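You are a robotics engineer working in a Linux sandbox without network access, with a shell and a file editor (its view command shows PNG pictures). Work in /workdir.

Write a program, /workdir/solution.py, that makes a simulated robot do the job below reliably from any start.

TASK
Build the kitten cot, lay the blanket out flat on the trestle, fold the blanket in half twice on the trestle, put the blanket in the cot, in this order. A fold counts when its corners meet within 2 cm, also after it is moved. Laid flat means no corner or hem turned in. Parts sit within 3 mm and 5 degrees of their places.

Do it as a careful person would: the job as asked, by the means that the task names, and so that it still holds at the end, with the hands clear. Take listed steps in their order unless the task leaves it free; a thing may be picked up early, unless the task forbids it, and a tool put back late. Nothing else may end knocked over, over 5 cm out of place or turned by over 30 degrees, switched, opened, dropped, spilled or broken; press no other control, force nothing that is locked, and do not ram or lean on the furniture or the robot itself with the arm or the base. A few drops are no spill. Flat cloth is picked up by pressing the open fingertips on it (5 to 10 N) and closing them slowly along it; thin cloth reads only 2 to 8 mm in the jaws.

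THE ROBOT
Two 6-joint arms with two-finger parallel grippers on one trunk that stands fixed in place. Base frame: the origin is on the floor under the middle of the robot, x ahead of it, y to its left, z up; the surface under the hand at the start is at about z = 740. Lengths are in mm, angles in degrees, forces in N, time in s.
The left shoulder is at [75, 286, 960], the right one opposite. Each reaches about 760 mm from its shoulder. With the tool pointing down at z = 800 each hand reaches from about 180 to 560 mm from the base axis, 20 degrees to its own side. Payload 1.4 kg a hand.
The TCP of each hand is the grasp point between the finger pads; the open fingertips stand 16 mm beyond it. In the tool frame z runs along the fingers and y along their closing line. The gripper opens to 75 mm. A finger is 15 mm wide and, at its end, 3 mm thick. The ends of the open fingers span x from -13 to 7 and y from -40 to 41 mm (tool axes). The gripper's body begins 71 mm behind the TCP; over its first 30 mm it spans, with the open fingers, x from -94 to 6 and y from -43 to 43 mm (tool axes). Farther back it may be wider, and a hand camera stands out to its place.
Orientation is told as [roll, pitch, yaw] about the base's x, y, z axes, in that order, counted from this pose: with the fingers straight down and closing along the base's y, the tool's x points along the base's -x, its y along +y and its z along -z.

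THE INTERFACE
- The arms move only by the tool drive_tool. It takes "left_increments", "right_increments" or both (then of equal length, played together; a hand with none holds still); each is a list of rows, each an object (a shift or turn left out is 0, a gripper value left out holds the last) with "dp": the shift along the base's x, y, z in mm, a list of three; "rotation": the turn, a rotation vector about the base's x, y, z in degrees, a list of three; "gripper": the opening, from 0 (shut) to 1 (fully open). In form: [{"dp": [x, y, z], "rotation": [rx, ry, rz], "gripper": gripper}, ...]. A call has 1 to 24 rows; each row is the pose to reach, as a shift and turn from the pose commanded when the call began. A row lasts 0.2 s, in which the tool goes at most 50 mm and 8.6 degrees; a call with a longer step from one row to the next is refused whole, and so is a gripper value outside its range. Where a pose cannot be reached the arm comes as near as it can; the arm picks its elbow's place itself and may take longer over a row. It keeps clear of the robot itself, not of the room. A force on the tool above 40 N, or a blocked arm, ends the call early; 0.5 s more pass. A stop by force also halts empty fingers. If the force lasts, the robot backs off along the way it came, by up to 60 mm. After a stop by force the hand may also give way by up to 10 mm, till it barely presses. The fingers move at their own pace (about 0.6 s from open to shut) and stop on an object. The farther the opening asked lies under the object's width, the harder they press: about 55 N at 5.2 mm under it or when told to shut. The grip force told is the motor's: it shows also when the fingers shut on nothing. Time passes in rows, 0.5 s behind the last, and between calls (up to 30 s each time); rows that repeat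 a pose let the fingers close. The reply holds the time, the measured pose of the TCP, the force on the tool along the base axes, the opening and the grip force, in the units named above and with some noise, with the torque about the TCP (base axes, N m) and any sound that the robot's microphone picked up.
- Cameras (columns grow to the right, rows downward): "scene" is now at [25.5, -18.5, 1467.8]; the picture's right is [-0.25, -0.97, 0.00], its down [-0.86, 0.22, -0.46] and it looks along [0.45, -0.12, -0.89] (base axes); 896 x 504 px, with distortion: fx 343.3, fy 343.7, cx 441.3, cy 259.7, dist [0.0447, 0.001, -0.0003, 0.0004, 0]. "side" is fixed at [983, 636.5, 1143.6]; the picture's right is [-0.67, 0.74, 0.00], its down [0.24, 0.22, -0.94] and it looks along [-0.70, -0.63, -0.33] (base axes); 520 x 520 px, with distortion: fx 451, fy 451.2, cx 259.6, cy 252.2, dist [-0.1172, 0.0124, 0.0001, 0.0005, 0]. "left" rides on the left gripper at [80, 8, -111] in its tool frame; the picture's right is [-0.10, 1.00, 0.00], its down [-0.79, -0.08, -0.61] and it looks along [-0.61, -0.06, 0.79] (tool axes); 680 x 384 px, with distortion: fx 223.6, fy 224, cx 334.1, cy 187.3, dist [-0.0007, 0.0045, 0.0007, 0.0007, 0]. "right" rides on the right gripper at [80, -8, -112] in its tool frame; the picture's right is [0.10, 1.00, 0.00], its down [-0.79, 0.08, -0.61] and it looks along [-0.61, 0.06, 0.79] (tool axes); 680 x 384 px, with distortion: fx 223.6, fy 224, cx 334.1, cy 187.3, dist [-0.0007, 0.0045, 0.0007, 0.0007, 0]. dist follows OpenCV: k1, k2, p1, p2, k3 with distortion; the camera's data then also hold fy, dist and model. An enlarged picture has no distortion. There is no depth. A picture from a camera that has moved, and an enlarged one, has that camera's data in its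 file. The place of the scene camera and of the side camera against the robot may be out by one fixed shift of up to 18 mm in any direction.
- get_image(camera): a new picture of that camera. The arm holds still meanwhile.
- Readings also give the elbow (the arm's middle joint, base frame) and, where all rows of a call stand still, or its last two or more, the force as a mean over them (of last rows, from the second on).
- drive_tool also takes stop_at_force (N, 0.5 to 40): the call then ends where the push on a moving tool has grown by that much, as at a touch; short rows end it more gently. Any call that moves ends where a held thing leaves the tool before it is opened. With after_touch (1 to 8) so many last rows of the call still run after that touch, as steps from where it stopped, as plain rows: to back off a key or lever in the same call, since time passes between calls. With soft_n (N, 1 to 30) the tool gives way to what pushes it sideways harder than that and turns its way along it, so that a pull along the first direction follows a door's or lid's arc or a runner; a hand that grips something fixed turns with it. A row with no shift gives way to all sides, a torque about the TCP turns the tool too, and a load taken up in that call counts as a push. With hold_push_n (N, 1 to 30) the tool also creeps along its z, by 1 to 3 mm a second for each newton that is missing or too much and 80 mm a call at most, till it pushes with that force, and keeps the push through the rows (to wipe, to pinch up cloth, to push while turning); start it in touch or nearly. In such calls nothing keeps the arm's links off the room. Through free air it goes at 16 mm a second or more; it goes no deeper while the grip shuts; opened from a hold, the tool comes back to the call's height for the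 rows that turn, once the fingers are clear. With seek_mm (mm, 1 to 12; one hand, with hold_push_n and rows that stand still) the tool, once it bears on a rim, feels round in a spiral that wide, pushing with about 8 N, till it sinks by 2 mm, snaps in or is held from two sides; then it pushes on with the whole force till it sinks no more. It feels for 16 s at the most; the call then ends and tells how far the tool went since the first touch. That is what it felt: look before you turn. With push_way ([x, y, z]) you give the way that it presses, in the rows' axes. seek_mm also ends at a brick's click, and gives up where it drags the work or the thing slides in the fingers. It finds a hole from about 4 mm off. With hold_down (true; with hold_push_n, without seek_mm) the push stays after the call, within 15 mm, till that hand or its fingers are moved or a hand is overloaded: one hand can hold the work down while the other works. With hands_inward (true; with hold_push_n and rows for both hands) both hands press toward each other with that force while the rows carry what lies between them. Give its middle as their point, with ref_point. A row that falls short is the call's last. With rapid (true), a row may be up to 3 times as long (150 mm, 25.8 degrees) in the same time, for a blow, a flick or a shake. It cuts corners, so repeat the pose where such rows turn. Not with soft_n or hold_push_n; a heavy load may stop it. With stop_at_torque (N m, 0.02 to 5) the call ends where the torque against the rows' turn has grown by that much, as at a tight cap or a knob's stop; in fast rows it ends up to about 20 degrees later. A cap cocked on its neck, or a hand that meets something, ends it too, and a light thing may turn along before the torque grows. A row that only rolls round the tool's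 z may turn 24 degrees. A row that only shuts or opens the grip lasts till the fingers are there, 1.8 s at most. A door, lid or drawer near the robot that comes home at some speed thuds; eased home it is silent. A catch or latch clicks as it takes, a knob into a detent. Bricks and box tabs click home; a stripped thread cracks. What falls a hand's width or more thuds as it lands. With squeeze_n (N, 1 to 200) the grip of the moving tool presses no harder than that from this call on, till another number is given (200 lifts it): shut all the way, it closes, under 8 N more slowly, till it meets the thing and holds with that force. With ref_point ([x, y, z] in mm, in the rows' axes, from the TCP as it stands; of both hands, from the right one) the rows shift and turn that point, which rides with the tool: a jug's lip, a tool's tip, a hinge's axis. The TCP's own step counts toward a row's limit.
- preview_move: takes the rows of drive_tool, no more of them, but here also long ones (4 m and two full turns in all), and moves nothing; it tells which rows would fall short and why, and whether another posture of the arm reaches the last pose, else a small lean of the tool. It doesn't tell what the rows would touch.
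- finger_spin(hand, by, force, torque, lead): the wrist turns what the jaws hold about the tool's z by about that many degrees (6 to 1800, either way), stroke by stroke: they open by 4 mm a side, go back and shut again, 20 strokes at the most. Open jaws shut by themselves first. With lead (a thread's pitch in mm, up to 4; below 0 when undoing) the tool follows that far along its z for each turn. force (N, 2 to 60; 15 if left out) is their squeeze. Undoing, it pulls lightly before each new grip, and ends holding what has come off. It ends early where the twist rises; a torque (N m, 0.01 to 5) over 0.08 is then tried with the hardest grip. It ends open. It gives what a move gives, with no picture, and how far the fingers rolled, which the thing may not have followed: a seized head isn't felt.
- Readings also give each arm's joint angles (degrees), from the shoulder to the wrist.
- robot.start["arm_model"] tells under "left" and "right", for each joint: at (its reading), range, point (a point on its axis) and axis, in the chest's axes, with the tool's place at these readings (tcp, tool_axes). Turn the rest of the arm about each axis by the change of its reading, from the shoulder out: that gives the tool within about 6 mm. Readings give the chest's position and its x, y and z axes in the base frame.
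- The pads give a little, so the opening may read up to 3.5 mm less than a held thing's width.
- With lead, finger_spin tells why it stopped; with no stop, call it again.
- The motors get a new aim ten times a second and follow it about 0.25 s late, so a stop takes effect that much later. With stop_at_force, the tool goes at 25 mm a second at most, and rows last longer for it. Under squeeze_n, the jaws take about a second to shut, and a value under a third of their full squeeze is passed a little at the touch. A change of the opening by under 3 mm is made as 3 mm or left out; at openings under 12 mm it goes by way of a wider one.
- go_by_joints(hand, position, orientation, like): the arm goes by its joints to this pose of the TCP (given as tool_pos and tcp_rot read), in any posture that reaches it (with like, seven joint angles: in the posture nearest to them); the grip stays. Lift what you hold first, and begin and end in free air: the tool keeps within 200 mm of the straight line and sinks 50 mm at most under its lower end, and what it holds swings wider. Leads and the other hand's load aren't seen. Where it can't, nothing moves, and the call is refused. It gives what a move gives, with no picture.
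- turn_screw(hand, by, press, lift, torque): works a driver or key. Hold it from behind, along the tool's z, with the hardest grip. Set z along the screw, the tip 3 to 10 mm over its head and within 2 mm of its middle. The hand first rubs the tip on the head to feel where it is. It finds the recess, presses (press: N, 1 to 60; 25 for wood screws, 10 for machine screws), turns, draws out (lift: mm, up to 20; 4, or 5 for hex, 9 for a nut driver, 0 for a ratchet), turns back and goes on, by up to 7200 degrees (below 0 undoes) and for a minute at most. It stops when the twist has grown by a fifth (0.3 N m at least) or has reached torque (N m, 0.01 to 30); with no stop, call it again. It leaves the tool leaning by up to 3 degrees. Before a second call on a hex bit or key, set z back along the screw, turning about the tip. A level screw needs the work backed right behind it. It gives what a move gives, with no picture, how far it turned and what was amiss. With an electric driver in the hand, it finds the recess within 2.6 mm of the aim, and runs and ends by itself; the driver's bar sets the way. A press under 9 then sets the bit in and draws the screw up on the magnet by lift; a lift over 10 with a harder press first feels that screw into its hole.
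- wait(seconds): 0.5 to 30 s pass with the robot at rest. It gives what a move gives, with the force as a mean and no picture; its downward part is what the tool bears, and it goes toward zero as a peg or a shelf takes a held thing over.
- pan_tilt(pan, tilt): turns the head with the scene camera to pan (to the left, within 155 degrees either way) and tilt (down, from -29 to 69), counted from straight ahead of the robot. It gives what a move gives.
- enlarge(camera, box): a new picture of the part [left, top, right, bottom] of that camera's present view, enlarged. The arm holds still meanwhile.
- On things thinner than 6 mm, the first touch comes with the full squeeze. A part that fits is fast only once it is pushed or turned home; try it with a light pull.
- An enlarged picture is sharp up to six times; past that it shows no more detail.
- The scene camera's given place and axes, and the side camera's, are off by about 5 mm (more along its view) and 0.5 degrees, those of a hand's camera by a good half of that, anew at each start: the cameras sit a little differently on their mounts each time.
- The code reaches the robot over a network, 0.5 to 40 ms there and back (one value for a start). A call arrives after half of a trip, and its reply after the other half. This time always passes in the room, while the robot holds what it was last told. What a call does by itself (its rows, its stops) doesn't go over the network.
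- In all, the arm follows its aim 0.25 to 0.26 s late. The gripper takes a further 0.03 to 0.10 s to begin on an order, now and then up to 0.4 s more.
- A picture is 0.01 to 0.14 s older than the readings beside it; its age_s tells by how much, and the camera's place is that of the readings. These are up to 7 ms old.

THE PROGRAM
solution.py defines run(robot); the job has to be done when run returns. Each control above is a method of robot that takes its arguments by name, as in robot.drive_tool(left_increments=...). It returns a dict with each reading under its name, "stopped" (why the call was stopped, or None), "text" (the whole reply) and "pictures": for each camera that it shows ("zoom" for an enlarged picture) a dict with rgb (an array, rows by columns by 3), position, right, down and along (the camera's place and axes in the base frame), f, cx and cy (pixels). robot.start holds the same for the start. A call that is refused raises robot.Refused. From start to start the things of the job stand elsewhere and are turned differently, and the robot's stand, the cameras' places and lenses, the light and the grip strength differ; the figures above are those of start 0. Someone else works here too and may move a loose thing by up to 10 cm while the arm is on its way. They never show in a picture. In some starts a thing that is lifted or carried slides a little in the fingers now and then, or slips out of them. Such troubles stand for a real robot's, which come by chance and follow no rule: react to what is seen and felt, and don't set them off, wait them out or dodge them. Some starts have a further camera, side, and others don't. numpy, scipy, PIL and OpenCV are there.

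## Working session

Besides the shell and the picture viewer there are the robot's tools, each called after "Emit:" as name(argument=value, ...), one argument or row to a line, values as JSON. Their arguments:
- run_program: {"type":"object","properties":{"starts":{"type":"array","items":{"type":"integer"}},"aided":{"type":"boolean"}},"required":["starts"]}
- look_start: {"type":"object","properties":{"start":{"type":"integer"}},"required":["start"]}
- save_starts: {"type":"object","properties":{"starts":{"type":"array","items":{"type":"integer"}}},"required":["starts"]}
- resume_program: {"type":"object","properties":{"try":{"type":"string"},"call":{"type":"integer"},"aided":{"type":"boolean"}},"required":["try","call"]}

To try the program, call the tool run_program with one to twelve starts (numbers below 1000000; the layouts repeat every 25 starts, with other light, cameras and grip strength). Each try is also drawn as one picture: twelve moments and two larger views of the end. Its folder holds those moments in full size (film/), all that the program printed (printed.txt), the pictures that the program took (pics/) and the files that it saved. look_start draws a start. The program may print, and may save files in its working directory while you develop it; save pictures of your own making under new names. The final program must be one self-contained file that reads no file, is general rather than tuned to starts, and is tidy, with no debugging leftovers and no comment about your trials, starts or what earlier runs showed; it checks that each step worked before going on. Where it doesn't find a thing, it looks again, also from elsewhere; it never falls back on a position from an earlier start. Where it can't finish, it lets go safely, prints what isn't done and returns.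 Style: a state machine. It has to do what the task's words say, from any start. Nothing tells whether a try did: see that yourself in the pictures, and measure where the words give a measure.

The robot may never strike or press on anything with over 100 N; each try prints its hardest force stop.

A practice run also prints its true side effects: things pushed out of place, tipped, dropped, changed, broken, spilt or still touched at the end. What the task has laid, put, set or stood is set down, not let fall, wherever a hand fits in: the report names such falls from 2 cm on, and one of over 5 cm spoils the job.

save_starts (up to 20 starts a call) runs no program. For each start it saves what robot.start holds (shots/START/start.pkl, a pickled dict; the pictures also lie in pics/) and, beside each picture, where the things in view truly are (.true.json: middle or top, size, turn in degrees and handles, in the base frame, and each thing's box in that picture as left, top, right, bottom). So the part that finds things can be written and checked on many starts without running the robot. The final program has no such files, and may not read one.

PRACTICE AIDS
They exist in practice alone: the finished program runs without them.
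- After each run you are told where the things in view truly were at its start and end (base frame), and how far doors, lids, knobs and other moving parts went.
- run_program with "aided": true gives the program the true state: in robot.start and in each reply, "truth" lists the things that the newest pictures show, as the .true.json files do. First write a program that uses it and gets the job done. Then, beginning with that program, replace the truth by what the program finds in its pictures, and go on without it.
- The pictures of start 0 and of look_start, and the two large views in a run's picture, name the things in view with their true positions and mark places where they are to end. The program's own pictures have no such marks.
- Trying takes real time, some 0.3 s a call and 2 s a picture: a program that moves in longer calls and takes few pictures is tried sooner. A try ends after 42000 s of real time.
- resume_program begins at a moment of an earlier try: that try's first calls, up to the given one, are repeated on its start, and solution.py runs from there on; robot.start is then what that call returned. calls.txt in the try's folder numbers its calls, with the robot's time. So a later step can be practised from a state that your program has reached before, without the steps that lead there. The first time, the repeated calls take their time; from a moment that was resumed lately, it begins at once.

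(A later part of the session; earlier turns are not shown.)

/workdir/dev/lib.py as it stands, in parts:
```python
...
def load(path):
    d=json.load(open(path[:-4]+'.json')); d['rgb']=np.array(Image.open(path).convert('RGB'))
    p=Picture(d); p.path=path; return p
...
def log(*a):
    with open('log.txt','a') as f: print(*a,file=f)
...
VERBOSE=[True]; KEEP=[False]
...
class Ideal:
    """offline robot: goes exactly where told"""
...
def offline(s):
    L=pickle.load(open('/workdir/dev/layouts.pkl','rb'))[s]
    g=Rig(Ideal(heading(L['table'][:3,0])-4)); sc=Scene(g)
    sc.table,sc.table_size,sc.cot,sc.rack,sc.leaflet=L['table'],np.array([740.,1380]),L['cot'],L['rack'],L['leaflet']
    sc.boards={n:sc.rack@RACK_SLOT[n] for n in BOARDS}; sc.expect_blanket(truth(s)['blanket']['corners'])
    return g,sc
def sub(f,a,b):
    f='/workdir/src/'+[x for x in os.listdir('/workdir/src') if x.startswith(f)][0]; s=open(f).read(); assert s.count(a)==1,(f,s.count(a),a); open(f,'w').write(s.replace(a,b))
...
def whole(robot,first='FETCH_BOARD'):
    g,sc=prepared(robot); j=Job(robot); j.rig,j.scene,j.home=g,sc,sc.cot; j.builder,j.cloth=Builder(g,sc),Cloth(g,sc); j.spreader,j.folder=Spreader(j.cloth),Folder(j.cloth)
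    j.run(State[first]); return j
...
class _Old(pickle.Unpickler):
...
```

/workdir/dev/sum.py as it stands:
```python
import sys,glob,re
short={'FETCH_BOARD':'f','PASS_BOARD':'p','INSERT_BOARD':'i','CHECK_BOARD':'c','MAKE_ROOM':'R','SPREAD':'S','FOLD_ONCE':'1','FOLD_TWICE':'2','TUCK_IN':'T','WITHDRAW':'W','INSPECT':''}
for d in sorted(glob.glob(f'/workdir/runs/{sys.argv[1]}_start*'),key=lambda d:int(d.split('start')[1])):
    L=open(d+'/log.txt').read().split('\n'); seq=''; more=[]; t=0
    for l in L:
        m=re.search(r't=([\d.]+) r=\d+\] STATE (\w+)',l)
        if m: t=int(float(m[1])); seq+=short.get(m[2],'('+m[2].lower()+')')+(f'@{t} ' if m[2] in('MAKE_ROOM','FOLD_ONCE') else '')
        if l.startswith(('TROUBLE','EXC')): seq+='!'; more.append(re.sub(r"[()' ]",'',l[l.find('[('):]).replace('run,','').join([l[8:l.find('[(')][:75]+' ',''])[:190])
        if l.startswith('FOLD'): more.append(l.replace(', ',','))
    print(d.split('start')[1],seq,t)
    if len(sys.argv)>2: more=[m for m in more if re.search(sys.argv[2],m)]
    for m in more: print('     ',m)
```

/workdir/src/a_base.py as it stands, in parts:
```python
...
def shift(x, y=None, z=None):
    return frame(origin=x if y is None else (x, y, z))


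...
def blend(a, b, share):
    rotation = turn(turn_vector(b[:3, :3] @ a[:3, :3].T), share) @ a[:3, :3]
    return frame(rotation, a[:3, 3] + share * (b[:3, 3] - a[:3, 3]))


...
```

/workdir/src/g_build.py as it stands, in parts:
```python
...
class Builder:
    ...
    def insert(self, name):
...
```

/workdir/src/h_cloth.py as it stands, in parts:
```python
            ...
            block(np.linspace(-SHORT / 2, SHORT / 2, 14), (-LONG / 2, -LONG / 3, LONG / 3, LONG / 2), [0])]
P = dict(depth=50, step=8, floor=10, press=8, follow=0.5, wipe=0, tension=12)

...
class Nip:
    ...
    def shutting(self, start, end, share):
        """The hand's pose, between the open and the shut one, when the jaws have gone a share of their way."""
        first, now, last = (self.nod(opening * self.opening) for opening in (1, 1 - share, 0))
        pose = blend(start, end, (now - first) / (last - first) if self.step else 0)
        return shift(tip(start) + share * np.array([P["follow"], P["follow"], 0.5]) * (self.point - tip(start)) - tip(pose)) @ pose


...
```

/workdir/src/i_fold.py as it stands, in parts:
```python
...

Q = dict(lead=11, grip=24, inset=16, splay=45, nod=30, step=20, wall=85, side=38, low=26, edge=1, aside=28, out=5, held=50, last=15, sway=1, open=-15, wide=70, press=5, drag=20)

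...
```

View /tmp/m.png

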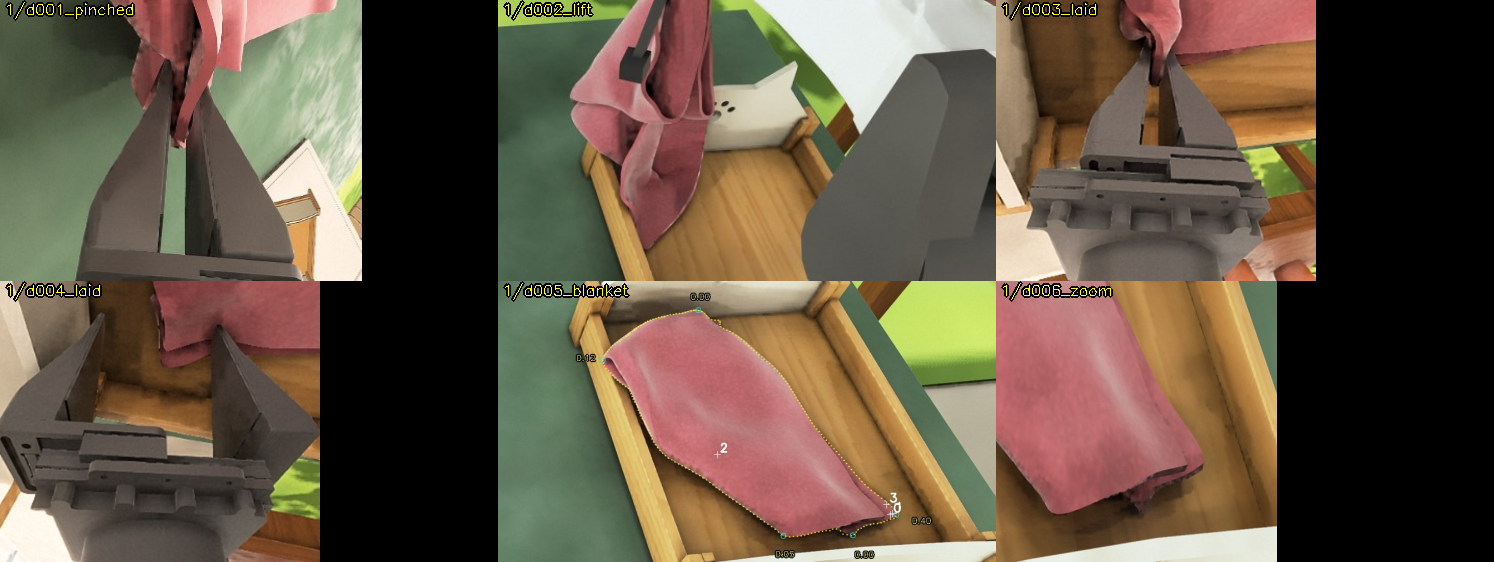

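```bash
cd /workdir; python3 - <<'E'
import sys; sys.path.insert(0,'/workdir/dev')
from lib import *
sub('h','''        pose = blend(start, end, (now - first) / (last - first) if self.step else 0)
        return shift(tip(start) + share * np.array([P["follow"], P["follow"], 0.5]) * (self.point - tip(start)) - tip(pose)) @ pose''','''        pose, follow = (blend(start, end, (now - first) / (last - first)), (1.1, 1.1, 0.5)) if self.step else (start, 0.5)
        return shift(tip(start) + (self.point - tip(start)) * follow * share - tip(pose)) @ pose''')
sub('h',' follow=0.5,','')
sub('i','aside=28','aside=32')
E
cat > dev/off_job.py <<'E'
import sys; sys.path.insert(0,'/workdir/dev')
from lib import *
import lib
from lib import _Old
s,call=map(int,sys.argv[2:4]); g,j,st=_Old(open(f'runs/{sys.argv[1]}_start{s}/cp{call}.pkl','rb')).load()
r=Ideal(); r.P=dict(g.sent); g.robot=r; c=j.cloth; j.setbacks=dict.fromkeys(State,0); j.spreader.shortfall=15.
o=j.outline; c.look=lambda:o; t=time.time()
try: getattr(j,sys.argv[4])()
except Trouble as e: print(e,[(t.name,t.lineno) for t in traceback.extract_tb(e.__traceback__)[1:]])
print(r.t,time.time()-t)
E
python3 dev/off_job.py 055 1 219 spread | cut -c1-170 | head -20;  python3 dev/off_job.py 055 1 219 fold_once | cut -c1-150 | tail -4; python3 dev/off_job.py 055 1 239 fold_twice | cut -c1-150| tail -8;  python3 dev/off_job.py 055 5 541 fold_once | cut -c1-150| tail -8
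```

```text
pressed [(array([-37.6,   9. , -40.4]), array([ 0.4, -0.3, -0.9])), (array([-31.9,  -0.5, -34.5]), array([ 0.3,  0.2, -0.9]))]
pinched [('l', 8, array([10, 10, 45])), ('r', 8, array([ 10, -10,  47]))]
taut 670.07 670.08
laid [array([262, 223, 749]), array([ 257, -316,  749])] 206.30 [array([206, 270, 334]), array([ 206, -270,  334])]
slack -46.80 15.00 1
31.4 1.6229901313781738
pinched [('l', 8, array([-9, 10, 46])), ('r', 8, array([-13,  -5,  47]))]
moves {}
the corners that are to be met are not in sight [('fold_once', 145), ('fold_once', 115), ('fold', 99)]
14.8 1.3456103801727295
fold {'left': 1, 'right': -1} {'left': array([508.4, -90.2, 740. ]), 'right': array([307.3, -90.4, 740. ])}
pressed [(array([-17.5,   5.9, -23.4]), array([ 0.1, -0.3, -1. ])), (array([-21.8, -39.4, -45.9]), array([ 0.4,  0.4, -0.8]))]
pinched [('l', 8, array([-2, -2, 47])), ('r', 8, array([ 2, -1, 47]))]
moves {}
the corners that are to be met are not in sight [('fold_twice', 150), ('fold_twice', 119), ('fold', 99)]
21.2 5.620455026626587
fold {'left': 1, 'right': -1} {'left': array([488., 204., 740.]), 'right': array([ 451.8, -315.5,  740. ])}
pressed [(array([ 10.9,   8.8, -12.8]), array([-0.3, -0.2, -0.9])), (array([  8.3, -11.3,  -9.2]), array([-0.2,  0.2, -1. ]))]
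pinched [('l', 8, array([-9, 10, 45])), ('r', 8, array([-13,  -5,  47]))]
moves {}
the corners that are to be met are not in sight [('fold_once', 145), ('fold_once', 115), ('fold', 99)]
14.600000000000001 1.3331944942474365
```

```bash
cd /workdir; cp solution.py dev/sol_queue.py; cat > solution.py <<'E'
import sys; sys.path.insert(0,'/workdir/dev')
from lib import *
@guard
def run(robot):
    VERBOSE[0]=False; CAP[0]=330; whole(robot,'MAKE_ROOM'); log('END')
E
cp solution.py dev/sol_batch.py
```

```text
(no output)
```

Emit:
run_program(
  starts=[0,2,4,5,7,9,11,13],
  aided=true,
)

```text
start 0: the program ran to its end; ended at 392 s after 177 calls; force stops 0; side effects: none; picture: runs/059_start0/film.png
truly, at the start (base frame, mm): headboard middle [354.0, 291.0, 820.0], turned 15.0 degrees; footboard middle [367.0, 243.0, 781.0], turned 15.0 degrees; blanket middle [349.0, -56.0, 763.0], its own corners [[323.0, 18.0, 747.0], [434.0, 46.0, 752.0], [327.0, -59.0, 794.0], [191.0, -143.0, 743.0]], 22% lying open; trestle top [530.0, 0.0, 740.0], turned -90.0 degrees; cot top [385.0, -420.0, 768.0], turned -90.0 degrees; board rack middle [361.0, 267.0, 753.0], turned 15.0 degrees; kitten cot middle [385.0, -420.0, 782.0], turned -90.0 degrees
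truly, at the end (base frame, mm): headboard middle [354.0, 291.0, 820.0], turned 15.0 degrees; footboard middle [377.0, 245.0, 781.0], turned 15.0 degrees; blanket middle [296.0, -51.0, 761.0], its own corners [[414.0, -218.0, 743.0], [382.0, -195.0, 743.0], [178.0, 182.0, 743.0], [321.0, -34.0, 804.0]], 20% lying open; trestle top [530.0, 0.0, 740.0], turned -90.0 degrees; cot top [382.0, -514.0, 768.0], turned -91.0 degrees; board rack middle [361.0, 267.0, 753.0], turned 15.0 degrees; kitten cot middle [382.0, -514.0, 782.0], turned -91.0 degrees; cot leaflet middle [740.0, 116.0, 873.0], turned -100.0 degrees
Could not lay the blanket out flat: stopped in row 3 (left hand): the arm was blocked (arm near the robot's body); the commanded pose is now the measured one.
Could not lay the blanket out flat: stopped in row 3 (left hand): the arm was blocked (arm near the robot's body); the commanded pose is now the measured one.

start 2: the program ran to its end; ended at 236 s after 125 calls; force stops 1, the hardest at 40 N; side effects: none; picture: runs/059_start2/film.png
truly, at the start (base frame, mm): headboard middle [417.0, 280.0, 820.0], turned 17.0 degrees; footboard middle [431.0, 232.0, 781.0], turned 17.0 degrees; blanket middle [506.0, -104.0, 765.0], its own corners [[486.0, -22.0, 744.0], [596.0, -6.0, 753.0], [450.0, -110.0, 793.0], [344.0, -177.0, 743.0]], 21% lying open; trestle top [630.0, -100.0, 740.0], turned -90.0 degrees; cot top [485.0, -520.0, 768.0], turned -90.0 degrees; board rack middle [424.0, 256.0, 753.0], turned 17.0 degrees
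truly, at the end (base frame, mm): headboard middle [417.0, 280.0, 820.0], turned 17.0 degrees; footboard middle [431.0, 232.0, 781.0], turned 17.0 degrees; blanket middle [538.0, -557.0, 791.0], its own corners [[539.0, -501.0, 796.0], [396.0, -642.0, 782.0], [492.0, -450.0, 794.0], [377.0, -656.0, 771.0]], 22% lying open; trestle top [630.0, -100.0, 740.0], turned -90.0 degrees; cot top [486.0, -582.0, 768.0], turned -90.0 degrees

start 4: the program ran to its end; ended at 337 s after 163 calls; force stops 0; side effects: none; picture: runs/059_start4/film.png
truly, at the start (base frame, mm): headboard middle [493.0, 247.0, 820.0], turned -26.0 degrees; footboard middle [471.0, 202.0, 781.0], turned -26.0 degrees; blanket middle [419.0, -7.0, 761.0], its own corners [[394.0, 79.0, 743.0], [541.0, 69.0, 753.0], [489.0, -196.0, 743.0], [244.0, -32.0, 743.0]], 30% lying open; trestle top [580.0, -50.0, 740.0], turned -90.0 degrees; cot top [435.0, -470.0, 768.0], turned -90.0 degrees; board rack middle [482.0, 224.0, 753.0], turned -26.0 degrees; kitten cot middle [435.0, -470.0, 782.0], turned -90.0 degrees
truly, at the end (base frame, mm): headboard middle [493.0, 247.0, 820.0], turned -26.0 degrees; footboard middle [471.0, 202.0, 781.0], turned -26.0 degrees; blanket middle [418.0, -106.0, 749.0], its own corners [[364.0, -219.0, 748.0], [307.0, 11.0, 761.0], [619.0, 77.0, 743.0], [626.0, -318.0, 743.0]], 65% lying open; trestle top [580.0, -50.0, 740.0], turned -90.0 degrees; cot top [432.0, -559.0, 768.0], turned -90.0 degrees; board rack middle [482.0, 224.0, 753.0], turned -26.0 degrees
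Could not fold the blanket in half: stopped in row 22 (right hand): the arm was blocked (arm near the robot's body); the commanded pose is now the measured one.
Could not fold the blanket in half: stopped in row 16 (right hand): the arm was blocked (arm near the robot's body); the commanded pose is now the measured one.
Could not lay the blanket out flat: stopped in row 14 (right hand): the arm was blocked (arm near the robot's body); the commanded pose is now the measured one.
Could not fold the blanket in half: stopped in row 19 (right hand): the arm was blocked (arm near the robot's body); the commanded pose is now the measured one.
Could not fold the blanket in half: stopped in row 15 (right hand): the arm was blocked (arm near the robot's body); the commanded pose is now the measured one.
Could not lay the blanket out flat: stopped in row 14 (right hand): the arm was blocked (arm near the robot's body); the commanded pose is now the measured one.
Could not fold the blanket in half: stopped in row 19 (right hand): the arm was blocked (arm near the robot's body); the commanded pose is now the measured one.
Could not fold the blanket in half: stopped in row 15 (right hand): the arm was blocked (arm near the robot's body); the commanded pose is now the measured one.
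Could not lay the blanket out flat: a pose was out of reach.

start 5: the program ran to its end; ended at 387 s after 177 calls; force stops 3, the hardest at 50 N; side effects: none; picture: runs/059_start5/film.png
truly, at the start (base frame, mm): headboard middle [437.0, 333.0, 820.0], turned 25.0 degrees; footboard middle [459.0, 287.0, 781.0], turned 25.0 degrees; blanket middle [459.0, 56.0, 764.0], its own corners [[414.0, 122.0, 743.0], [558.0, 147.0, 755.0], [442.0, 23.0, 809.0], [294.0, -7.0, 743.0]], 24% lying open; trestle top [580.0, 50.0, 740.0], turned -90.0 degrees; cot top [435.0, -370.0, 768.0], turned -90.0 degrees; board rack middle [448.0, 310.0, 753.0], turned 25.0 degrees; kitten cot middle [435.0, -370.0, 782.0], turned -90.0 degrees
truly, at the end (base frame, mm): headboard middle [464.0, 362.0, 820.0], turned 11.0 degrees; footboard middle [469.0, 313.0, 781.0], turned 11.0 degrees; blanket middle [383.0, -45.0, 756.0], its own corners [[566.0, 49.0, 747.0], [349.0, 119.0, 790.0], [507.0, -181.0, 745.0], [433.0, -153.0, 747.0]], 35% lying open; trestle top [580.0, 50.0, 740.0], turned -90.0 degrees; cot top [432.0, -464.0, 768.0], turned -90.0 degrees; board rack middle [467.0, 338.0, 753.0], turned 11.0 degrees; kitten cot middle [432.0, -464.0, 782.0], turned -90.0 degrees; cot leaflet middle [800.0, 238.0, 873.0], turned -101.0 degrees
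Could not lay the blanket out flat: stopped in row 10 (left hand): the force on the tool passed its limit at 49 N (the readings are from after the stop); the commanded pose is now the measured one.
Could not lay the blanket out flat: stopped in row 5 (left hand): the force on the tool passed its limit at 47 N (the readings are from after the stop); the commanded pose is now the measured one.
Could not lay the blanket out flat: stopped in row 13 (left hand): the force on the tool passed its limit at 50 N (the readings are from after the stop); the commanded pose is now the measured one.

start 7: the program ran to its end; ended at 462 s after 218 calls; force stops 0; side effects: none; picture: runs/059_start7/film.png
truly, at the start (base frame, mm): headboard middle [397.0, 224.0, 820.0], turned -14.0 degrees; footboard middle [384.0, 175.0, 781.0], turned -14.0 degrees; blanket middle [460.0, -151.0, 763.0], its own corners [[419.0, -65.0, 760.0], [515.0, -27.0, 756.0], [447.0, -177.0, 804.0], [308.0, -254.0, 743.0]], 24% lying open; trestle top [580.0, -150.0, 740.0], turned -90.0 degrees; cot top [435.0, -570.0, 768.0], turned -90.0 degrees; board rack middle [391.0, 199.0, 753.0], turned -14.0 degrees; kitten cot middle [435.0, -570.0, 782.0], turned -90.0 degrees
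truly, at the end (base frame, mm): headboard middle [397.0, 224.0, 820.0], turned -14.0 degrees; footboard middle [384.0, 175.0, 781.0], turned -14.0 degrees; blanket middle [466.0, -192.0, 743.0], its own corners [[267.0, -448.0, 749.0], [654.0, -448.0, 743.0], [661.0, 67.0, 743.0], [266.0, 61.0, 747.0]], 99% lying open; trestle top [580.0, -150.0, 740.0], turned -90.0 degrees; cot top [435.0, -630.0, 768.0], turned -91.0 degrees; board rack middle [391.0, 199.0, 753.0], turned -14.0 degrees; kitten cot middle [435.0, -630.0, 782.0], turned -91.0 degrees
Could not lay the blanket out flat: no corner of the blanket is within reach.
Could not fold the blanket in half: a pose was out of reach.
Could not fold the blanket in half: a pose was out of reach.

start 9: the program ran to its end; ended at 431 s after 196 calls; force stops 1, the hardest at 54 N; side effects: none; picture: runs/059_start9/film.png
truly, at the start (base frame, mm): headboard middle [361.0, 245.0, 820.0], turned 12.0 degrees; footboard middle [371.0, 196.0, 781.0], turned 12.0 degrees; blanket middle [426.0, -223.0, 765.0], its own corners [[401.0, -138.0, 743.0], [542.0, -142.0, 745.0], [389.0, -215.0, 781.0], [243.0, -272.0, 744.0]], 22% lying open; trestle top [580.0, -150.0, 740.0], turned -90.0 degrees; cot top [435.0, -570.0, 768.0], turned -90.0 degrees; board rack middle [366.0, 221.0, 753.0], turned 12.0 degrees; kitten cot middle [435.0, -570.0, 782.0], turned -90.0 degrees
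truly, at the end (base frame, mm): headboard middle [365.0, 245.0, 820.0], turned 12.0 degrees; footboard middle [393.0, 200.0, 781.0], turned 11.0 degrees; blanket middle [360.0, -200.0, 750.0], its own corners [[330.0, 50.0, 750.0], [329.0, -212.0, 776.0], [524.0, -406.0, 745.0], [243.0, -352.0, 748.0]], 46% lying open; trestle top [580.0, -150.0, 740.0], turned -90.0 degrees; cot top [435.0, -570.0, 768.0], turned -90.0 degrees; board rack middle [370.0, 221.0, 753.0], turned 12.0 degrees; kitten cot middle [435.0, -570.0, 782.0], turned -90.0 degrees
Could not lay the blanket out flat: stopped in row 7 (left hand): the force on the tool passed its limit at 54 N (the readings are from after the stop); the commanded pose is now the measured one.
Could not lay the blanket out flat: no long edge of the blanket was found.

start 11: the program ran to its end; ended at 505 s after 230 calls; force stops 0; side effects: none; picture: runs/059_start11/film.png
truly, at the start (base frame, mm): headboard middle [535.0, 256.0, 820.0], turned 7.0 degrees; footboard middle [541.0, 207.0, 781.0], turned 7.0 degrees; blanket middle [450.0, -88.0, 767.0], its own corners [[430.0, -6.0, 743.0], [568.0, -9.0, 749.0], [424.0, -54.0, 805.0], [267.0, -115.0, 743.0]], 20% lying open; trestle top [630.0, -100.0, 740.0], turned -90.0 degrees; cot top [485.0, -520.0, 768.0], turned -90.0 degrees; board rack middle [538.0, 232.0, 753.0], turned 7.0 degrees
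truly, at the end (base frame, mm): headboard middle [535.0, 256.0, 820.0], turned 7.0 degrees; footboard middle [541.0, 207.0, 781.0], turned 7.0 degrees; blanket middle [403.0, -192.0, 759.0], its own corners [[318.0, 75.0, 743.0], [581.0, -202.0, 743.0], [431.0, -212.0, 778.0], [429.0, -186.0, 751.0]], 33% lying open; trestle top [630.0, -100.0, 740.0], turned -90.0 degrees; cot top [485.0, -584.0, 768.0], turned -90.0 degrees; kitten cot middle [485.0, -584.0, 782.0], turned -90.0 degrees; board rack middle [538.0, 232.0, 753.0], turned 7.0 degrees
Could not fold the blanket in half again: the blanket is out of reach.
Could not fold the blanket in half again: the blanket is out of reach.
Could not lay the blanket out flat: the blanket is out of reach.

start 13: the program ran to its end; ended at 226 s after 122 calls; force stops 0; side effects: none; picture: runs/059_start13/film.png
truly, at the start (base frame, mm): headboard middle [379.0, 435.0, 820.0], turned 20.0 degrees; footboard middle [396.0, 388.0, 781.0], turned 20.0 degrees; blanket middle [426.0, 14.0, 764.0], its own corners [[366.0, 67.0, 743.0], [500.0, 126.0, 754.0], [414.0, -8.0, 799.0], [269.0, -83.0, 743.0]], 23% lying open; trestle top [580.0, 50.0, 740.0], turned -90.0 degrees; cot top [435.0, -370.0, 768.0], turned -90.0 degrees; board rack middle [387.0, 411.0, 753.0], turned 20.0 degrees; kitten cot middle [435.0, -370.0, 782.0], turned -90.0 degrees
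truly, at the end (base frame, mm): headboard middle [379.0, 435.0, 820.0], turned 20.0 degrees; footboard middle [396.0, 388.0, 781.0], turned 20.0 degrees; blanket middle [448.0, -443.0, 786.0], its own corners [[296.0, -538.0, 781.0], [292.0, -535.0, 776.0], [292.0, -530.0, 771.0], [420.0, -400.0, 771.0]], 24% lying open; trestle top [580.0, 50.0, 740.0], turned -90.0 degrees; cot top [434.0, -461.0, 768.0], turned -90.0 degrees
```

```bash
cd /workdir; python3 dev/sum.py 059; python3 dev/seq.py 059 1 | cut -c1-300
```

```text
0 R@5 S!S!! 388
      stopped in row 3 (left hand): the arm was blocked (arm near the robot's bod [spread,141,spread,347,lay_out,330,trade,315,let_go,200,move,160,play,119,_send,145]
      stopped in row 3 (left hand): the arm was blocked (arm near the robot's bod [spread,141,spread,347,lay_out,330,trade,315,let_go,200,move,160,play,119,_send,145]
      emError('halt')  [5,whole,228,44,trace,92]
2 R@5 S1@121 2T!W 233
      FOLD0 [393 518 379 514] [ 6  2  2 11] [3 3 7 3] 0.97
      FOLD1 [194 532 196 517] A [24,14,12] B [14,-10,19]
      FOLD2 [205 270 200 257] [12,-11,17] [-103,-165,12] [0,-22,24] max 194
      the blanket doesn't lie as a rectangle  [fold_state,218,rectangle,22,side,18]
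4 R@4 S1@115 !1@128 !S!1@152 !1@165 !S!1@188 !1@201 !S!! 334
      FOLD0 [397 515 396 509] [7 2 2 6] [11  7  3  2] 0.99
      stopped in row 22 (right hand): the arm was blocked (arm near the robot's b [fold_once,145,fold_once,115,fold,89,take,115,pinch,126,move,160,play,119,_send,145]
      stopped in row 16 (right hand): the arm was blocked (arm near the robot's b [fold_once,145,fold_once,115,fold,89,take,115,pinch,126,move,160,play,119,_send,145]
      stopped in row 14 (right hand): the arm was blocked (arm near the robot's b [spread,141,spread,346,grab,233,pinch,126,move,160,play,119,_send,145]
      FOLD0 [397 517 396 510] [7 2 1 5] [11  7  3  2] 0.99
      stopped in row 19 (right hand): the arm was blocked (arm near the robot's b [fold_once,145,fold_once,115,fold,89,take,115,pinch,126,move,160,play,119,_send,145]
      stopped in row 15 (right hand): the arm was blocked (arm near the robot's b [fold_once,145,fold_once,115,fold,89,take,115,pinch,126,move,160,play,119,_send,145]
      stopped in row 14 (right hand): the arm was blocked (arm near the robot's b [spread,141,spread,346,grab,233,pinch,126,move,160,play,119,_send,145]
      FOLD0 [397 517 396 509] [8 2 1 5] [11  7  3  2] 0.99
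      stopped in row 19 (right hand): the arm was blocked (arm near the robot's b [fold_once,145,fold_once,115,fold,89,take,115,pinch,126,move,160,play,119,_send,145]
      stopped in row 15 (right hand): the arm was blocked (arm near the robot's b [fold_once,145,fold_once,115,fold,89,take,115,pinch,126,move,160,play,119,_send,145]
      a pose was out of reach  [spread,141,spread,347,lay_out,330,trade,316,grab,233,pinch,126,move,160,play,119,_send,145]
      emError('halt')  [5,whole,228,44,trace,92]
5 R@5 S!S!S!! 384
      stopped in row 10 (left hand): the force on the tool passed its limit at 49 [spread,141,spread,347,lay_out,326,lay,185,move,160,play,119,_send,145]
      stopped in row 5 (left hand): the force on the tool passed its limit at 47  [spread,141,spread,347,lay_out,326,lay,185,move,160,play,119,_send,145]
      stopped in row 13 (left hand): the force on the tool passed its limit at 50 [spread,141,spread,347,lay_out,326,lay,185,move,160,play,119,_send,145]
      emError('halt')  [5,whole,228,44,trace,92]
7 R@4 S!S1@253 2S1@425 !1@447 !! 459
      no corner of the blanket is within reach  [spread,141,spread,347,lay_out,330,trade,312]
      FOLD0 [394 517 396 515] [12  0  0  4] [16  4  6  3] 0.99
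      FOLD1 [199 523 179 523] A [9,-8,18] B [10,1,8]
      FOLD0 [393 517 394 515] [9 1 2 0] [9 3 3 7] 0.99
      a pose was out of reach  [fold_once,145,fold_once,115,fold,89,take,115,pinch,133,stay,164,move,160,play,119,_send,145]
      a pose was out of reach  [fold_once,145,fold_once,115,fold,89,take,115,pinch,133,stay,164,move,160,play,119,_send,145]
      emError('halt')  [5,whole,228,44,trace,92]
9 R@5 S!S!! 428
      stopped in row 7 (left hand): the force on the tool passed its limit at 54  [spread,141,spread,347,lay_out,330,trade,316,grab,233,pinch,126,move,160,play,119,_send,145]
      no long edge of the blanket was found  [spread,141,spread,347,lay_out,340]
      emError('halt')  [5,whole,228,44,trace,92]
11 R@4 SSS1@288 2!2!S!! 502
      FOLD0 [395 516 388 514] [9 4 2 4] [13  3  3  3] 0.99
      FOLD1 [191 530 197 524] A [20,-3,15] B [9,-3,16]
      the blanket is out of reach  [fold_twice,150,fold_twice,119,fold,89,take,115,pinch,122,plan,103]
      the blanket is out of reach  [fold_twice,150,fold_twice,119,fold,89,take,115,pinch,122,plan,103]
      the blanket is out of reach  [spread,141,spread,347,lay_out,330,trade,316,grab,233,pinch,122,plan,103]
      emError('halt')  [5,whole,228,44,trace,92]
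13 R@5 S1@113 2TW 222
      FOLD0 [388 517 396 506] [8 1 1 9] [15  3  6  3] 0.98
      FOLD1 [197 533 197 517] A [28,-4,21] B [13,-11,16]
      FOLD2 [200 269 209 252] [11,-5,10] [5,0,15] [2,-1,21] max 11
      FOLDCOT [115 335 180 271] [157,92,31] [159,97,36] [155,101,41] max 186
0 409.8 20 []
       | r3/117 l4/30 <525>.49 r5/9 <488>.74 l3/107 <580>.53 | r5/4 l3/40 <580>.37 r2/68 <313>.33 r5/6 <623>.51 r2/14 <476>.38 r3/27 <608>.22
2 475.4 50 [(488, [-69, -43], [330, 332])]
       | r6/26 l6/10 <620>.53 l2/14 <488>.89
4 417.4 50 [(490, [-59, -57], [258, 268])]
       | r5/13 l4/31 <639>.46 l4/12 <490>.88
5 423.3 50 []
       | r6/29 l4/3 <616>.49 r0/90 r5/3 <491>.73 <490>.73 <492>.74 l4/54 <606>.36 | r4/20 l3/3 <642>.45 | r6/92 l4/1 <496>.71 l3/34 <591>.35
7 452.0 50 [(475, [-47, -28], [298, 303])]
       | r6/0 l5/35 <541>.46 r3/6 <482>.38 r4/48 <558>.22 | l8/45 r8/17 <559>.53 l3/12 <476>.92
9 404.6 5 [(493, [-82, -12], [257, 274])]
       | r4/13 l6/42 <591>.46 r3/8 <511>.57 l2/176 <533>.58 | r3/11 l2/11 <647>.32 l2/31 <428>.79 l4/162 <402>.15 l7/57 <610>.52 r4/12 <507>.77 l4/120 <551>.46 l2/9 <494>.82 r4/56
11 471.9 50 [(483, [-156, -55], [326, 344]), (478, [-146, -47], [326, 349]), (483, [-123, -28], [341, 369]), (465, [-53, -11], [348, 361])]
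       | r2/46 l4/6 <578>.56 r2/18 <442>.79 | l3/18 r4/6 <623>.46 l4/19 <484>.77 <479>.77 <483>.78 | l4/19+r4/17 <465>.86
13 420.9 15 [(491, [-17, -7], [272, 274])]
       | r8/23 l4/10 <602>.52 r3/11 <491>.90
```

```bash
cd /workdir && wc -l src/*.py dev/lib.py && cat src/a_base.py src/c_room.py
```

```text
   204 src/a_base.py
   220 src/b_shapes.py
    81 src/c_room.py
   252 src/d_rig.py
   414 src/e_survey.py
   113 src/f_reach.py
   405 src/g_build.py
   347 src/h_cloth.py
   156 src/i_fold.py
   164 src/j_job.py
   247 dev/lib.py
  2603 total
"""Builds the kitten cot, spreads the blanket, folds it twice and lays it in the cot."""
import contextlib
import enum
import itertools
import re

import cv2
import numpy as np
from scipy import ndimage, optimize
from scipy.spatial.transform import Rotation

HANDS = ("left", "right")
SIDE = {"left": 1.0, "right": -1.0}
OTHER = {"left": "right", "right": "left"}
EX, EY, EZ = np.eye(3)
TABLE_Z = 740.0


# ---------------------------------------------------------------- geometry

def unit(v):
    v = np.asarray(v, float)
    return v / np.maximum(np.linalg.norm(v, axis=-1, keepdims=True), 1e-12)


def norm(v):
    return np.linalg.norm(v, axis=-1)


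def turn(axis, degrees=1.0):
    return Rotation.from_rotvec(np.radians(degrees) * np.asarray(axis, float)).as_matrix()


def turn_vector(rotation):
    return np.degrees(Rotation.from_matrix(rotation).as_rotvec())


def frame(rotation=np.eye(3), origin=(0, 0, 0)):
    pose = np.zeros(np.broadcast_shapes(np.shape(rotation)[:-2], np.shape(origin)[:-1]) + (4, 4))
    pose[..., :3, :3], pose[..., :3, 3], pose[..., 3, 3] = rotation, origin, 1.0
    return pose


def shift(x, y=None, z=None):
    return frame(origin=x if y is None else (x, y, z))


def inverse(pose):
    return frame(pose[:3, :3].T, -pose[:3, :3].T @ pose[:3, 3])


def apply(pose, points):
    """Carries points by one pose, or by each pose of a stack."""
    origin = pose[:3, 3] if pose.ndim == 2 else pose[..., None, :3, 3]
    return np.asarray(points, float) @ np.swapaxes(pose[..., :3, :3], -1, -2) + origin


def blend(a, b, share):
    rotation = turn(turn_vector(b[:3, :3] @ a[:3, :3].T), share) @ a[:3, :3]
    return frame(rotation, a[:3, 3] + share * (b[:3, 3] - a[:3, 3]))


def apart(a, b):
    """Distance (mm) and angle (degrees) between two poses."""
    return norm(a[:3, 3] - b[:3, 3]), norm(turn_vector(a[:3, :3] @ b[:3, :3].T))


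def heading(v):
    return np.degrees(np.arctan2(v[1], v[0]))


def toward(degrees):
    return np.array([np.cos(np.radians(degrees)), np.sin(np.radians(degrees)), 0.0])


def wrap(degrees):
    return (degrees + 180.0) % 360.0 - 180.0


def at_height(point, z):
    return np.array([point[0], point[1], z], float)


# ---------------------------------------------------------------- arm kinematics

DOWN = np.diag([-1.0, 1.0, -1.0])
ARM_BASE = {hand: np.array([60.0, 300.0 * SIDE[hand], 960.0]) for hand in HANDS}
SHOULDER, UPPER_ARM, FOREARM, WRIST = 20.0, 264.0, np.hypot(245.0, 60.0), 74.0
FOREARM_KINK = np.degrees(np.arctan2(60.0, 245.0))
WRIST_TO_TCP, TIP = np.array([44.0, 0.0, 166.3]), np.array([0.0, 0.0, 15.5])
JOINT_RANGE = {
    "left": np.array([[-173, 148], [-88, 118], [2, 175], [-88, 88], [-88, 88], [-118, 118.0]]),
    "right": np.array([[-148, 173], [-88, 118], [2, 175], [-88, 88], [-88, 88], [-118, 118.0]]),
}
MOTOR_RANGE = {hand: limits + [(1, -1), (1, -1), (18, -1), (1, -1), (1, -1), (1, -1)]
               for hand, limits in JOINT_RANGE.items()}
MOST_BIAS = np.array([3.0, 4.0, 4.0, 9.0, 9.0, 12.0])


def about(axis, angles):
    """Rotations about one of the three axes, for an array of angles in radians."""
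    i, j = (axis + 1) % 3, (axis + 2) % 3
    matrices = np.zeros(np.shape(angles) + (3, 3))
    matrices[..., axis, axis] = 1.0
    matrices[..., i, i] = matrices[..., j, j] = np.cos(angles)
    matrices[..., j, i], matrices[..., i, j] = np.sin(angles), -np.sin(angles)
    return matrices


def arm_points(hand, joints):
    """Shoulder, elbow and the two wrist joints, and the tool's pose, for one posture or many."""
    swing, shoulder, elbow, wrist, bend, roll = np.moveaxis(np.radians(joints), -1, 0)
    plane = about(2, swing)
    points = [ARM_BASE[hand] + SHOULDER * plane[..., 0]]
    for length, angle in ((UPPER_ARM, shoulder), (FOREARM, shoulder + elbow - np.radians(FOREARM_KINK)),
                          (WRIST, shoulder + elbow + wrist)):
        points.append(points[-1] + length * (plane @ about(1, angle))[..., 2])
    rotation = plane @ about(1, shoulder + elbow + wrist - np.pi) @ about(0, bend) @ about(2, roll) @ DOWN
    return np.stack(points, -2), frame(rotation, points[-1] + rotation @ WRIST_TO_TCP)


def tool_pose(hand, joints):
    return arm_points(hand, joints)[1]


def tip(poses):
    return poses[..., :3, 3] + poses[..., :3, :3] @ TIP


def solve_arm(hand, poses):
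    """Joint angles for one tool pose or many, and the slack (degrees) to the nearest limit."""
    rotation = poses[..., :3, :3]
    x, y, z = np.moveaxis(poses[..., :3, 3] - rotation @ WRIST_TO_TCP - ARM_BASE[hand], -1, 0)
    swing = np.arctan2(y, x)
    c, s = np.cos(swing)[..., None], np.sin(swing)[..., None]
    m = rotation @ DOWN
    ahead, across = c * m[..., 0, :] + s * m[..., 1, :], c * m[..., 1, :] - s * m[..., 0, :]
    pitch = np.arctan2(ahead[..., 2], m[..., 2, 2])
    bend = -np.arcsin(np.clip(across[..., 2], -1, 1))
    roll = np.arctan2(across[..., 0], across[..., 1])
    out, up = np.hypot(x, y) - SHOULDER + WRIST * np.sin(pitch), z + WRIST * np.cos(pitch)
    span = np.hypot(out, up)
    knee = np.arccos(np.clip((span ** 2 - UPPER_ARM ** 2 - FOREARM ** 2) / (2 * UPPER_ARM * FOREARM), -1, 1))
    shoulder = np.arctan2(out, up) - np.arctan2(FOREARM * np.sin(knee), UPPER_ARM + FOREARM * np.cos(knee))
    elbow = knee + np.radians(FOREARM_KINK)
    joints = np.degrees(np.stack([swing, shoulder, elbow, pitch + np.pi - shoulder - elbow, bend, roll], -1))
    limits = JOINT_RANGE[hand]
    slack = np.minimum(joints - limits[:, 0], limits[:, 1] - joints).min(-1)
    return joints, np.minimum(slack, (UPPER_ARM + FOREARM - span) / 2.0)


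# ---------------------------------------------------------------- pictures

class Picture:
    """A picture with its camera: maps between pixels and the base frame."""

    def __init__(self, data, gains=(1.0, 1.0, 1.0), correction=np.eye(4)):
        self.rgb = np.asarray(data["rgb"], np.float32) * np.float32(gains)
        axes = Rotation.from_matrix(np.array([data["right"], data["down"], data["along"]]).T)
        self.pose = correction @ frame(axes.as_matrix(), data["position"])
        self.focal = np.array([data["f"], data.get("fy", data["f"])], float)
        self.middle = np.array([data["cx"], data["cy"]], float)
        self.lens = np.array(data.get("dist", np.zeros(5)), float)
        self.size = np.array(self.rgb.shape[1::-1])
        self.hidden = np.zeros(self.rgb.shape[:2], bool)

    @property
    def eye(self):
        return self.pose[:3, 3]

    def _distort(self, p):
        k1, k2, p1, p2, k3 = self.lens
        x, y = p[..., 0], p[..., 1]
        r2 = x * x + y * y
        gain = 1 + r2 * (k1 + r2 * (k2 + r2 * k3))
        return np.stack([x * gain + 2 * p1 * x * y + p2 * (r2 + 2 * x * x),
                         y * gain + 2 * p2 * x * y + p1 * (r2 + 2 * y * y)], -1)

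    def pixels(self, points):
        local = (np.asarray(points, float) - self.eye) @ self.pose[:3, :3]
        flat = local[..., :2] / np.maximum(local[..., 2], 0.2 * norm(local[..., :2]) + 1e-6)[..., None]
        return (self._distort(flat) if self.lens.any() else flat) * self.focal + self.middle

    def rays(self, pixels):
        seen = flat = (np.asarray(pixels, float) - self.middle) / self.focal
        for _ in range(8 if self.lens.any() else 0):
            flat = flat + 0.9 * (seen - self._distort(flat))
        return unit(np.concatenate([flat, np.ones(flat.shape[:-1] + (1,))], -1) @ self.pose[:3, :3].T)

    def on_level(self, pixels, z):
        rays = self.rays(pixels)
        return self.eye + rays * ((z - self.eye[2]) / np.minimum(rays[..., 2], -1e-3))[..., None]

    def shows(self, pixels, margin=0):
        return np.all((pixels >= margin) & (pixels <= self.size - 1 - margin), -1)


def sample(image, pixels):
    """Values of an image at fractional pixels of any shape; zero outside."""
    flat = np.asarray(pixels, np.float32).reshape(-1, 2)
    count = len(flat)
    flat = np.concatenate([flat, np.zeros((1024 - count % 1024, 2), np.float32)]).reshape(-1, 1024, 2)
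    values = cv2.remap(image, flat, None, cv2.INTER_LINEAR)
    return values.reshape((-1,) + image.shape[2:])[:count].reshape(np.shape(pixels)[:-1] + image.shape[2:])


# ---------------------------------------------------------------- clearances

class Boxes:
    """A set of obstacles, each given as a pose and the points that it spans there."""

    def __init__(self, items):
        self.items = list(items)

    def __add__(self, other):
        return Boxes(self.items + other.items)

    def distance(self, points):
        nearest = np.full(np.shape(points)[:-1], 1e3)
        for pose, corners in self.items:
            low, high = corners.min(0), corners.max(0)
            beyond = np.abs(apply(inverse(pose), points) - (low + high) / 2) - (high - low) / 2
            nearest = np.minimum(nearest, norm(np.maximum(beyond, 0)) + np.minimum(beyond.max(-1), 0))
        return nearest

    def solids(self):
        return [apply(pose, corners) for pose, corners in self.items]


BEAM = block((-100, 160), (-402, 402), (840, 900))
BODY = Boxes((np.eye(4), part) for part in (block((-100, 170), (-412, 412), (830, 910)),
                                            block((-90, 0), (-45, 45), (0, 1600)),
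                                            block((-90, 80), (-80, 100), (1430, 1600))))
TABLE_TOP = Boxes([(np.eye(4), block((-2000, 2000), (-2000, 2000), (0, TABLE_Z)))])
FINGER_BALLS = np.array([(0, 2, 11, 5), (-5, 3, -2, 8), (-5, 6, -24, 11), (-28, 5, -20, 9),
                         (-8, 11, -48, 14), (-45, 11, -46, 14), (-82, 11, -52, 14)], float)
HAND_BALLS = np.array([(-15, 25, -78, 22), (-15, -25, -78, 22), (-73, 25, -80, 25), (-73, -25, -80, 25),
                       (-44, 0, -115, 34), (-50, 0, -166, 44), (86, 0, -120, 22), (40, 0, -120, 12)], float)
LINK_BALLS = np.array([(0, 0.25, 0, 36), (0, 0.45, 0, 36), (0, 0.65, 0, 38), (0, 0.83, 0, 43), (1, 0, 0, 48),
                       (1, 0.14, 30, 48), (1, 0.28, 48, 52), (1, 0.47, 35, 40), (1, 0.65, 22, 33),
                       (1, 0.82, 11, 33), (2, 0, 0, 45), (2, 0.85, 45, 34)])


def hand_balls(gap):
    return np.concatenate([HAND_BALLS] + [(FINGER_BALLS + (0, gap / 2, 0, 0)) * (1, s, 1, 1) for s in (-1, 1)])


def arm_balls(hand, joints, gap=75.0, load=(), fingers=True):
    """Centres and radii of balls that cover the arm, its hand and a load (balls in the tool's frame)."""
    points, pose = arm_points(hand, joints)
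    local = np.r_[hand_balls(gap) if fingers else HAND_BALLS, np.reshape(load, (-1, 4))]
    link, share = LINK_BALLS[:, 0].astype(int), LINK_BALLS[:, 1:2]
    spans = np.diff(points, axis=-2)[..., link, :]
    crooks = np.cross(unit(spans), about(2, np.radians(joints[..., :1]))[..., 1])
    centres = points[..., link, :] + share * spans + LINK_BALLS[:, 2:3] * crooks
    return np.concatenate([centres, apply(pose, local[:, :3])], -2), np.r_[LINK_BALLS[:, 3], local[:, 3]]


def clearance(balls, boxes):
    return (boxes.distance(balls[0]) - balls[1]).min(-1)


def between(first, second):
    """The least distance between two sets of balls."""
    distances = norm(first[0][..., :, None, :] - second[0][..., None, :, :])
    return (distances - first[1][:, None] - second[1]).min((-1, -2))


def sight(eye, points, balls):
    """For each point, by how much the line of sight to it passes the balls."""
    rays, centres = unit(points - eye), balls[0] - eye
    along = np.clip(rays @ np.swapaxes(centres, -1, -2), 40, norm(points - eye)[..., None])
    return (norm(centres[..., None, :, :] - along[..., None] * rays[..., None, :]) - balls[1]).min(-1)


def shade(picture, balls, grow=0.0):
    """The pixels that balls hide."""
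    mask = np.zeros(picture.size[::-1], np.uint8)
    ahead = (balls[0] - picture.eye) @ picture.pose[:3, 2] > balls[1] + grow + 10
    for centre, radius in zip(balls[0][ahead], balls[1][ahead]):
        ray = unit(centre - picture.eye)
        across = unit(np.cross(ray, picture.pose[:3, 0] + 0.01))
        rim = Rotation.from_rotvec(np.outer(np.arange(12) * np.pi / 6, ray)).apply(across * (radius + grow))
        cv2.fillConvexPoly(mask, hull_of(picture, centre + rim)[1].astype(np.int32), 1)
    return mask.view(bool)
```

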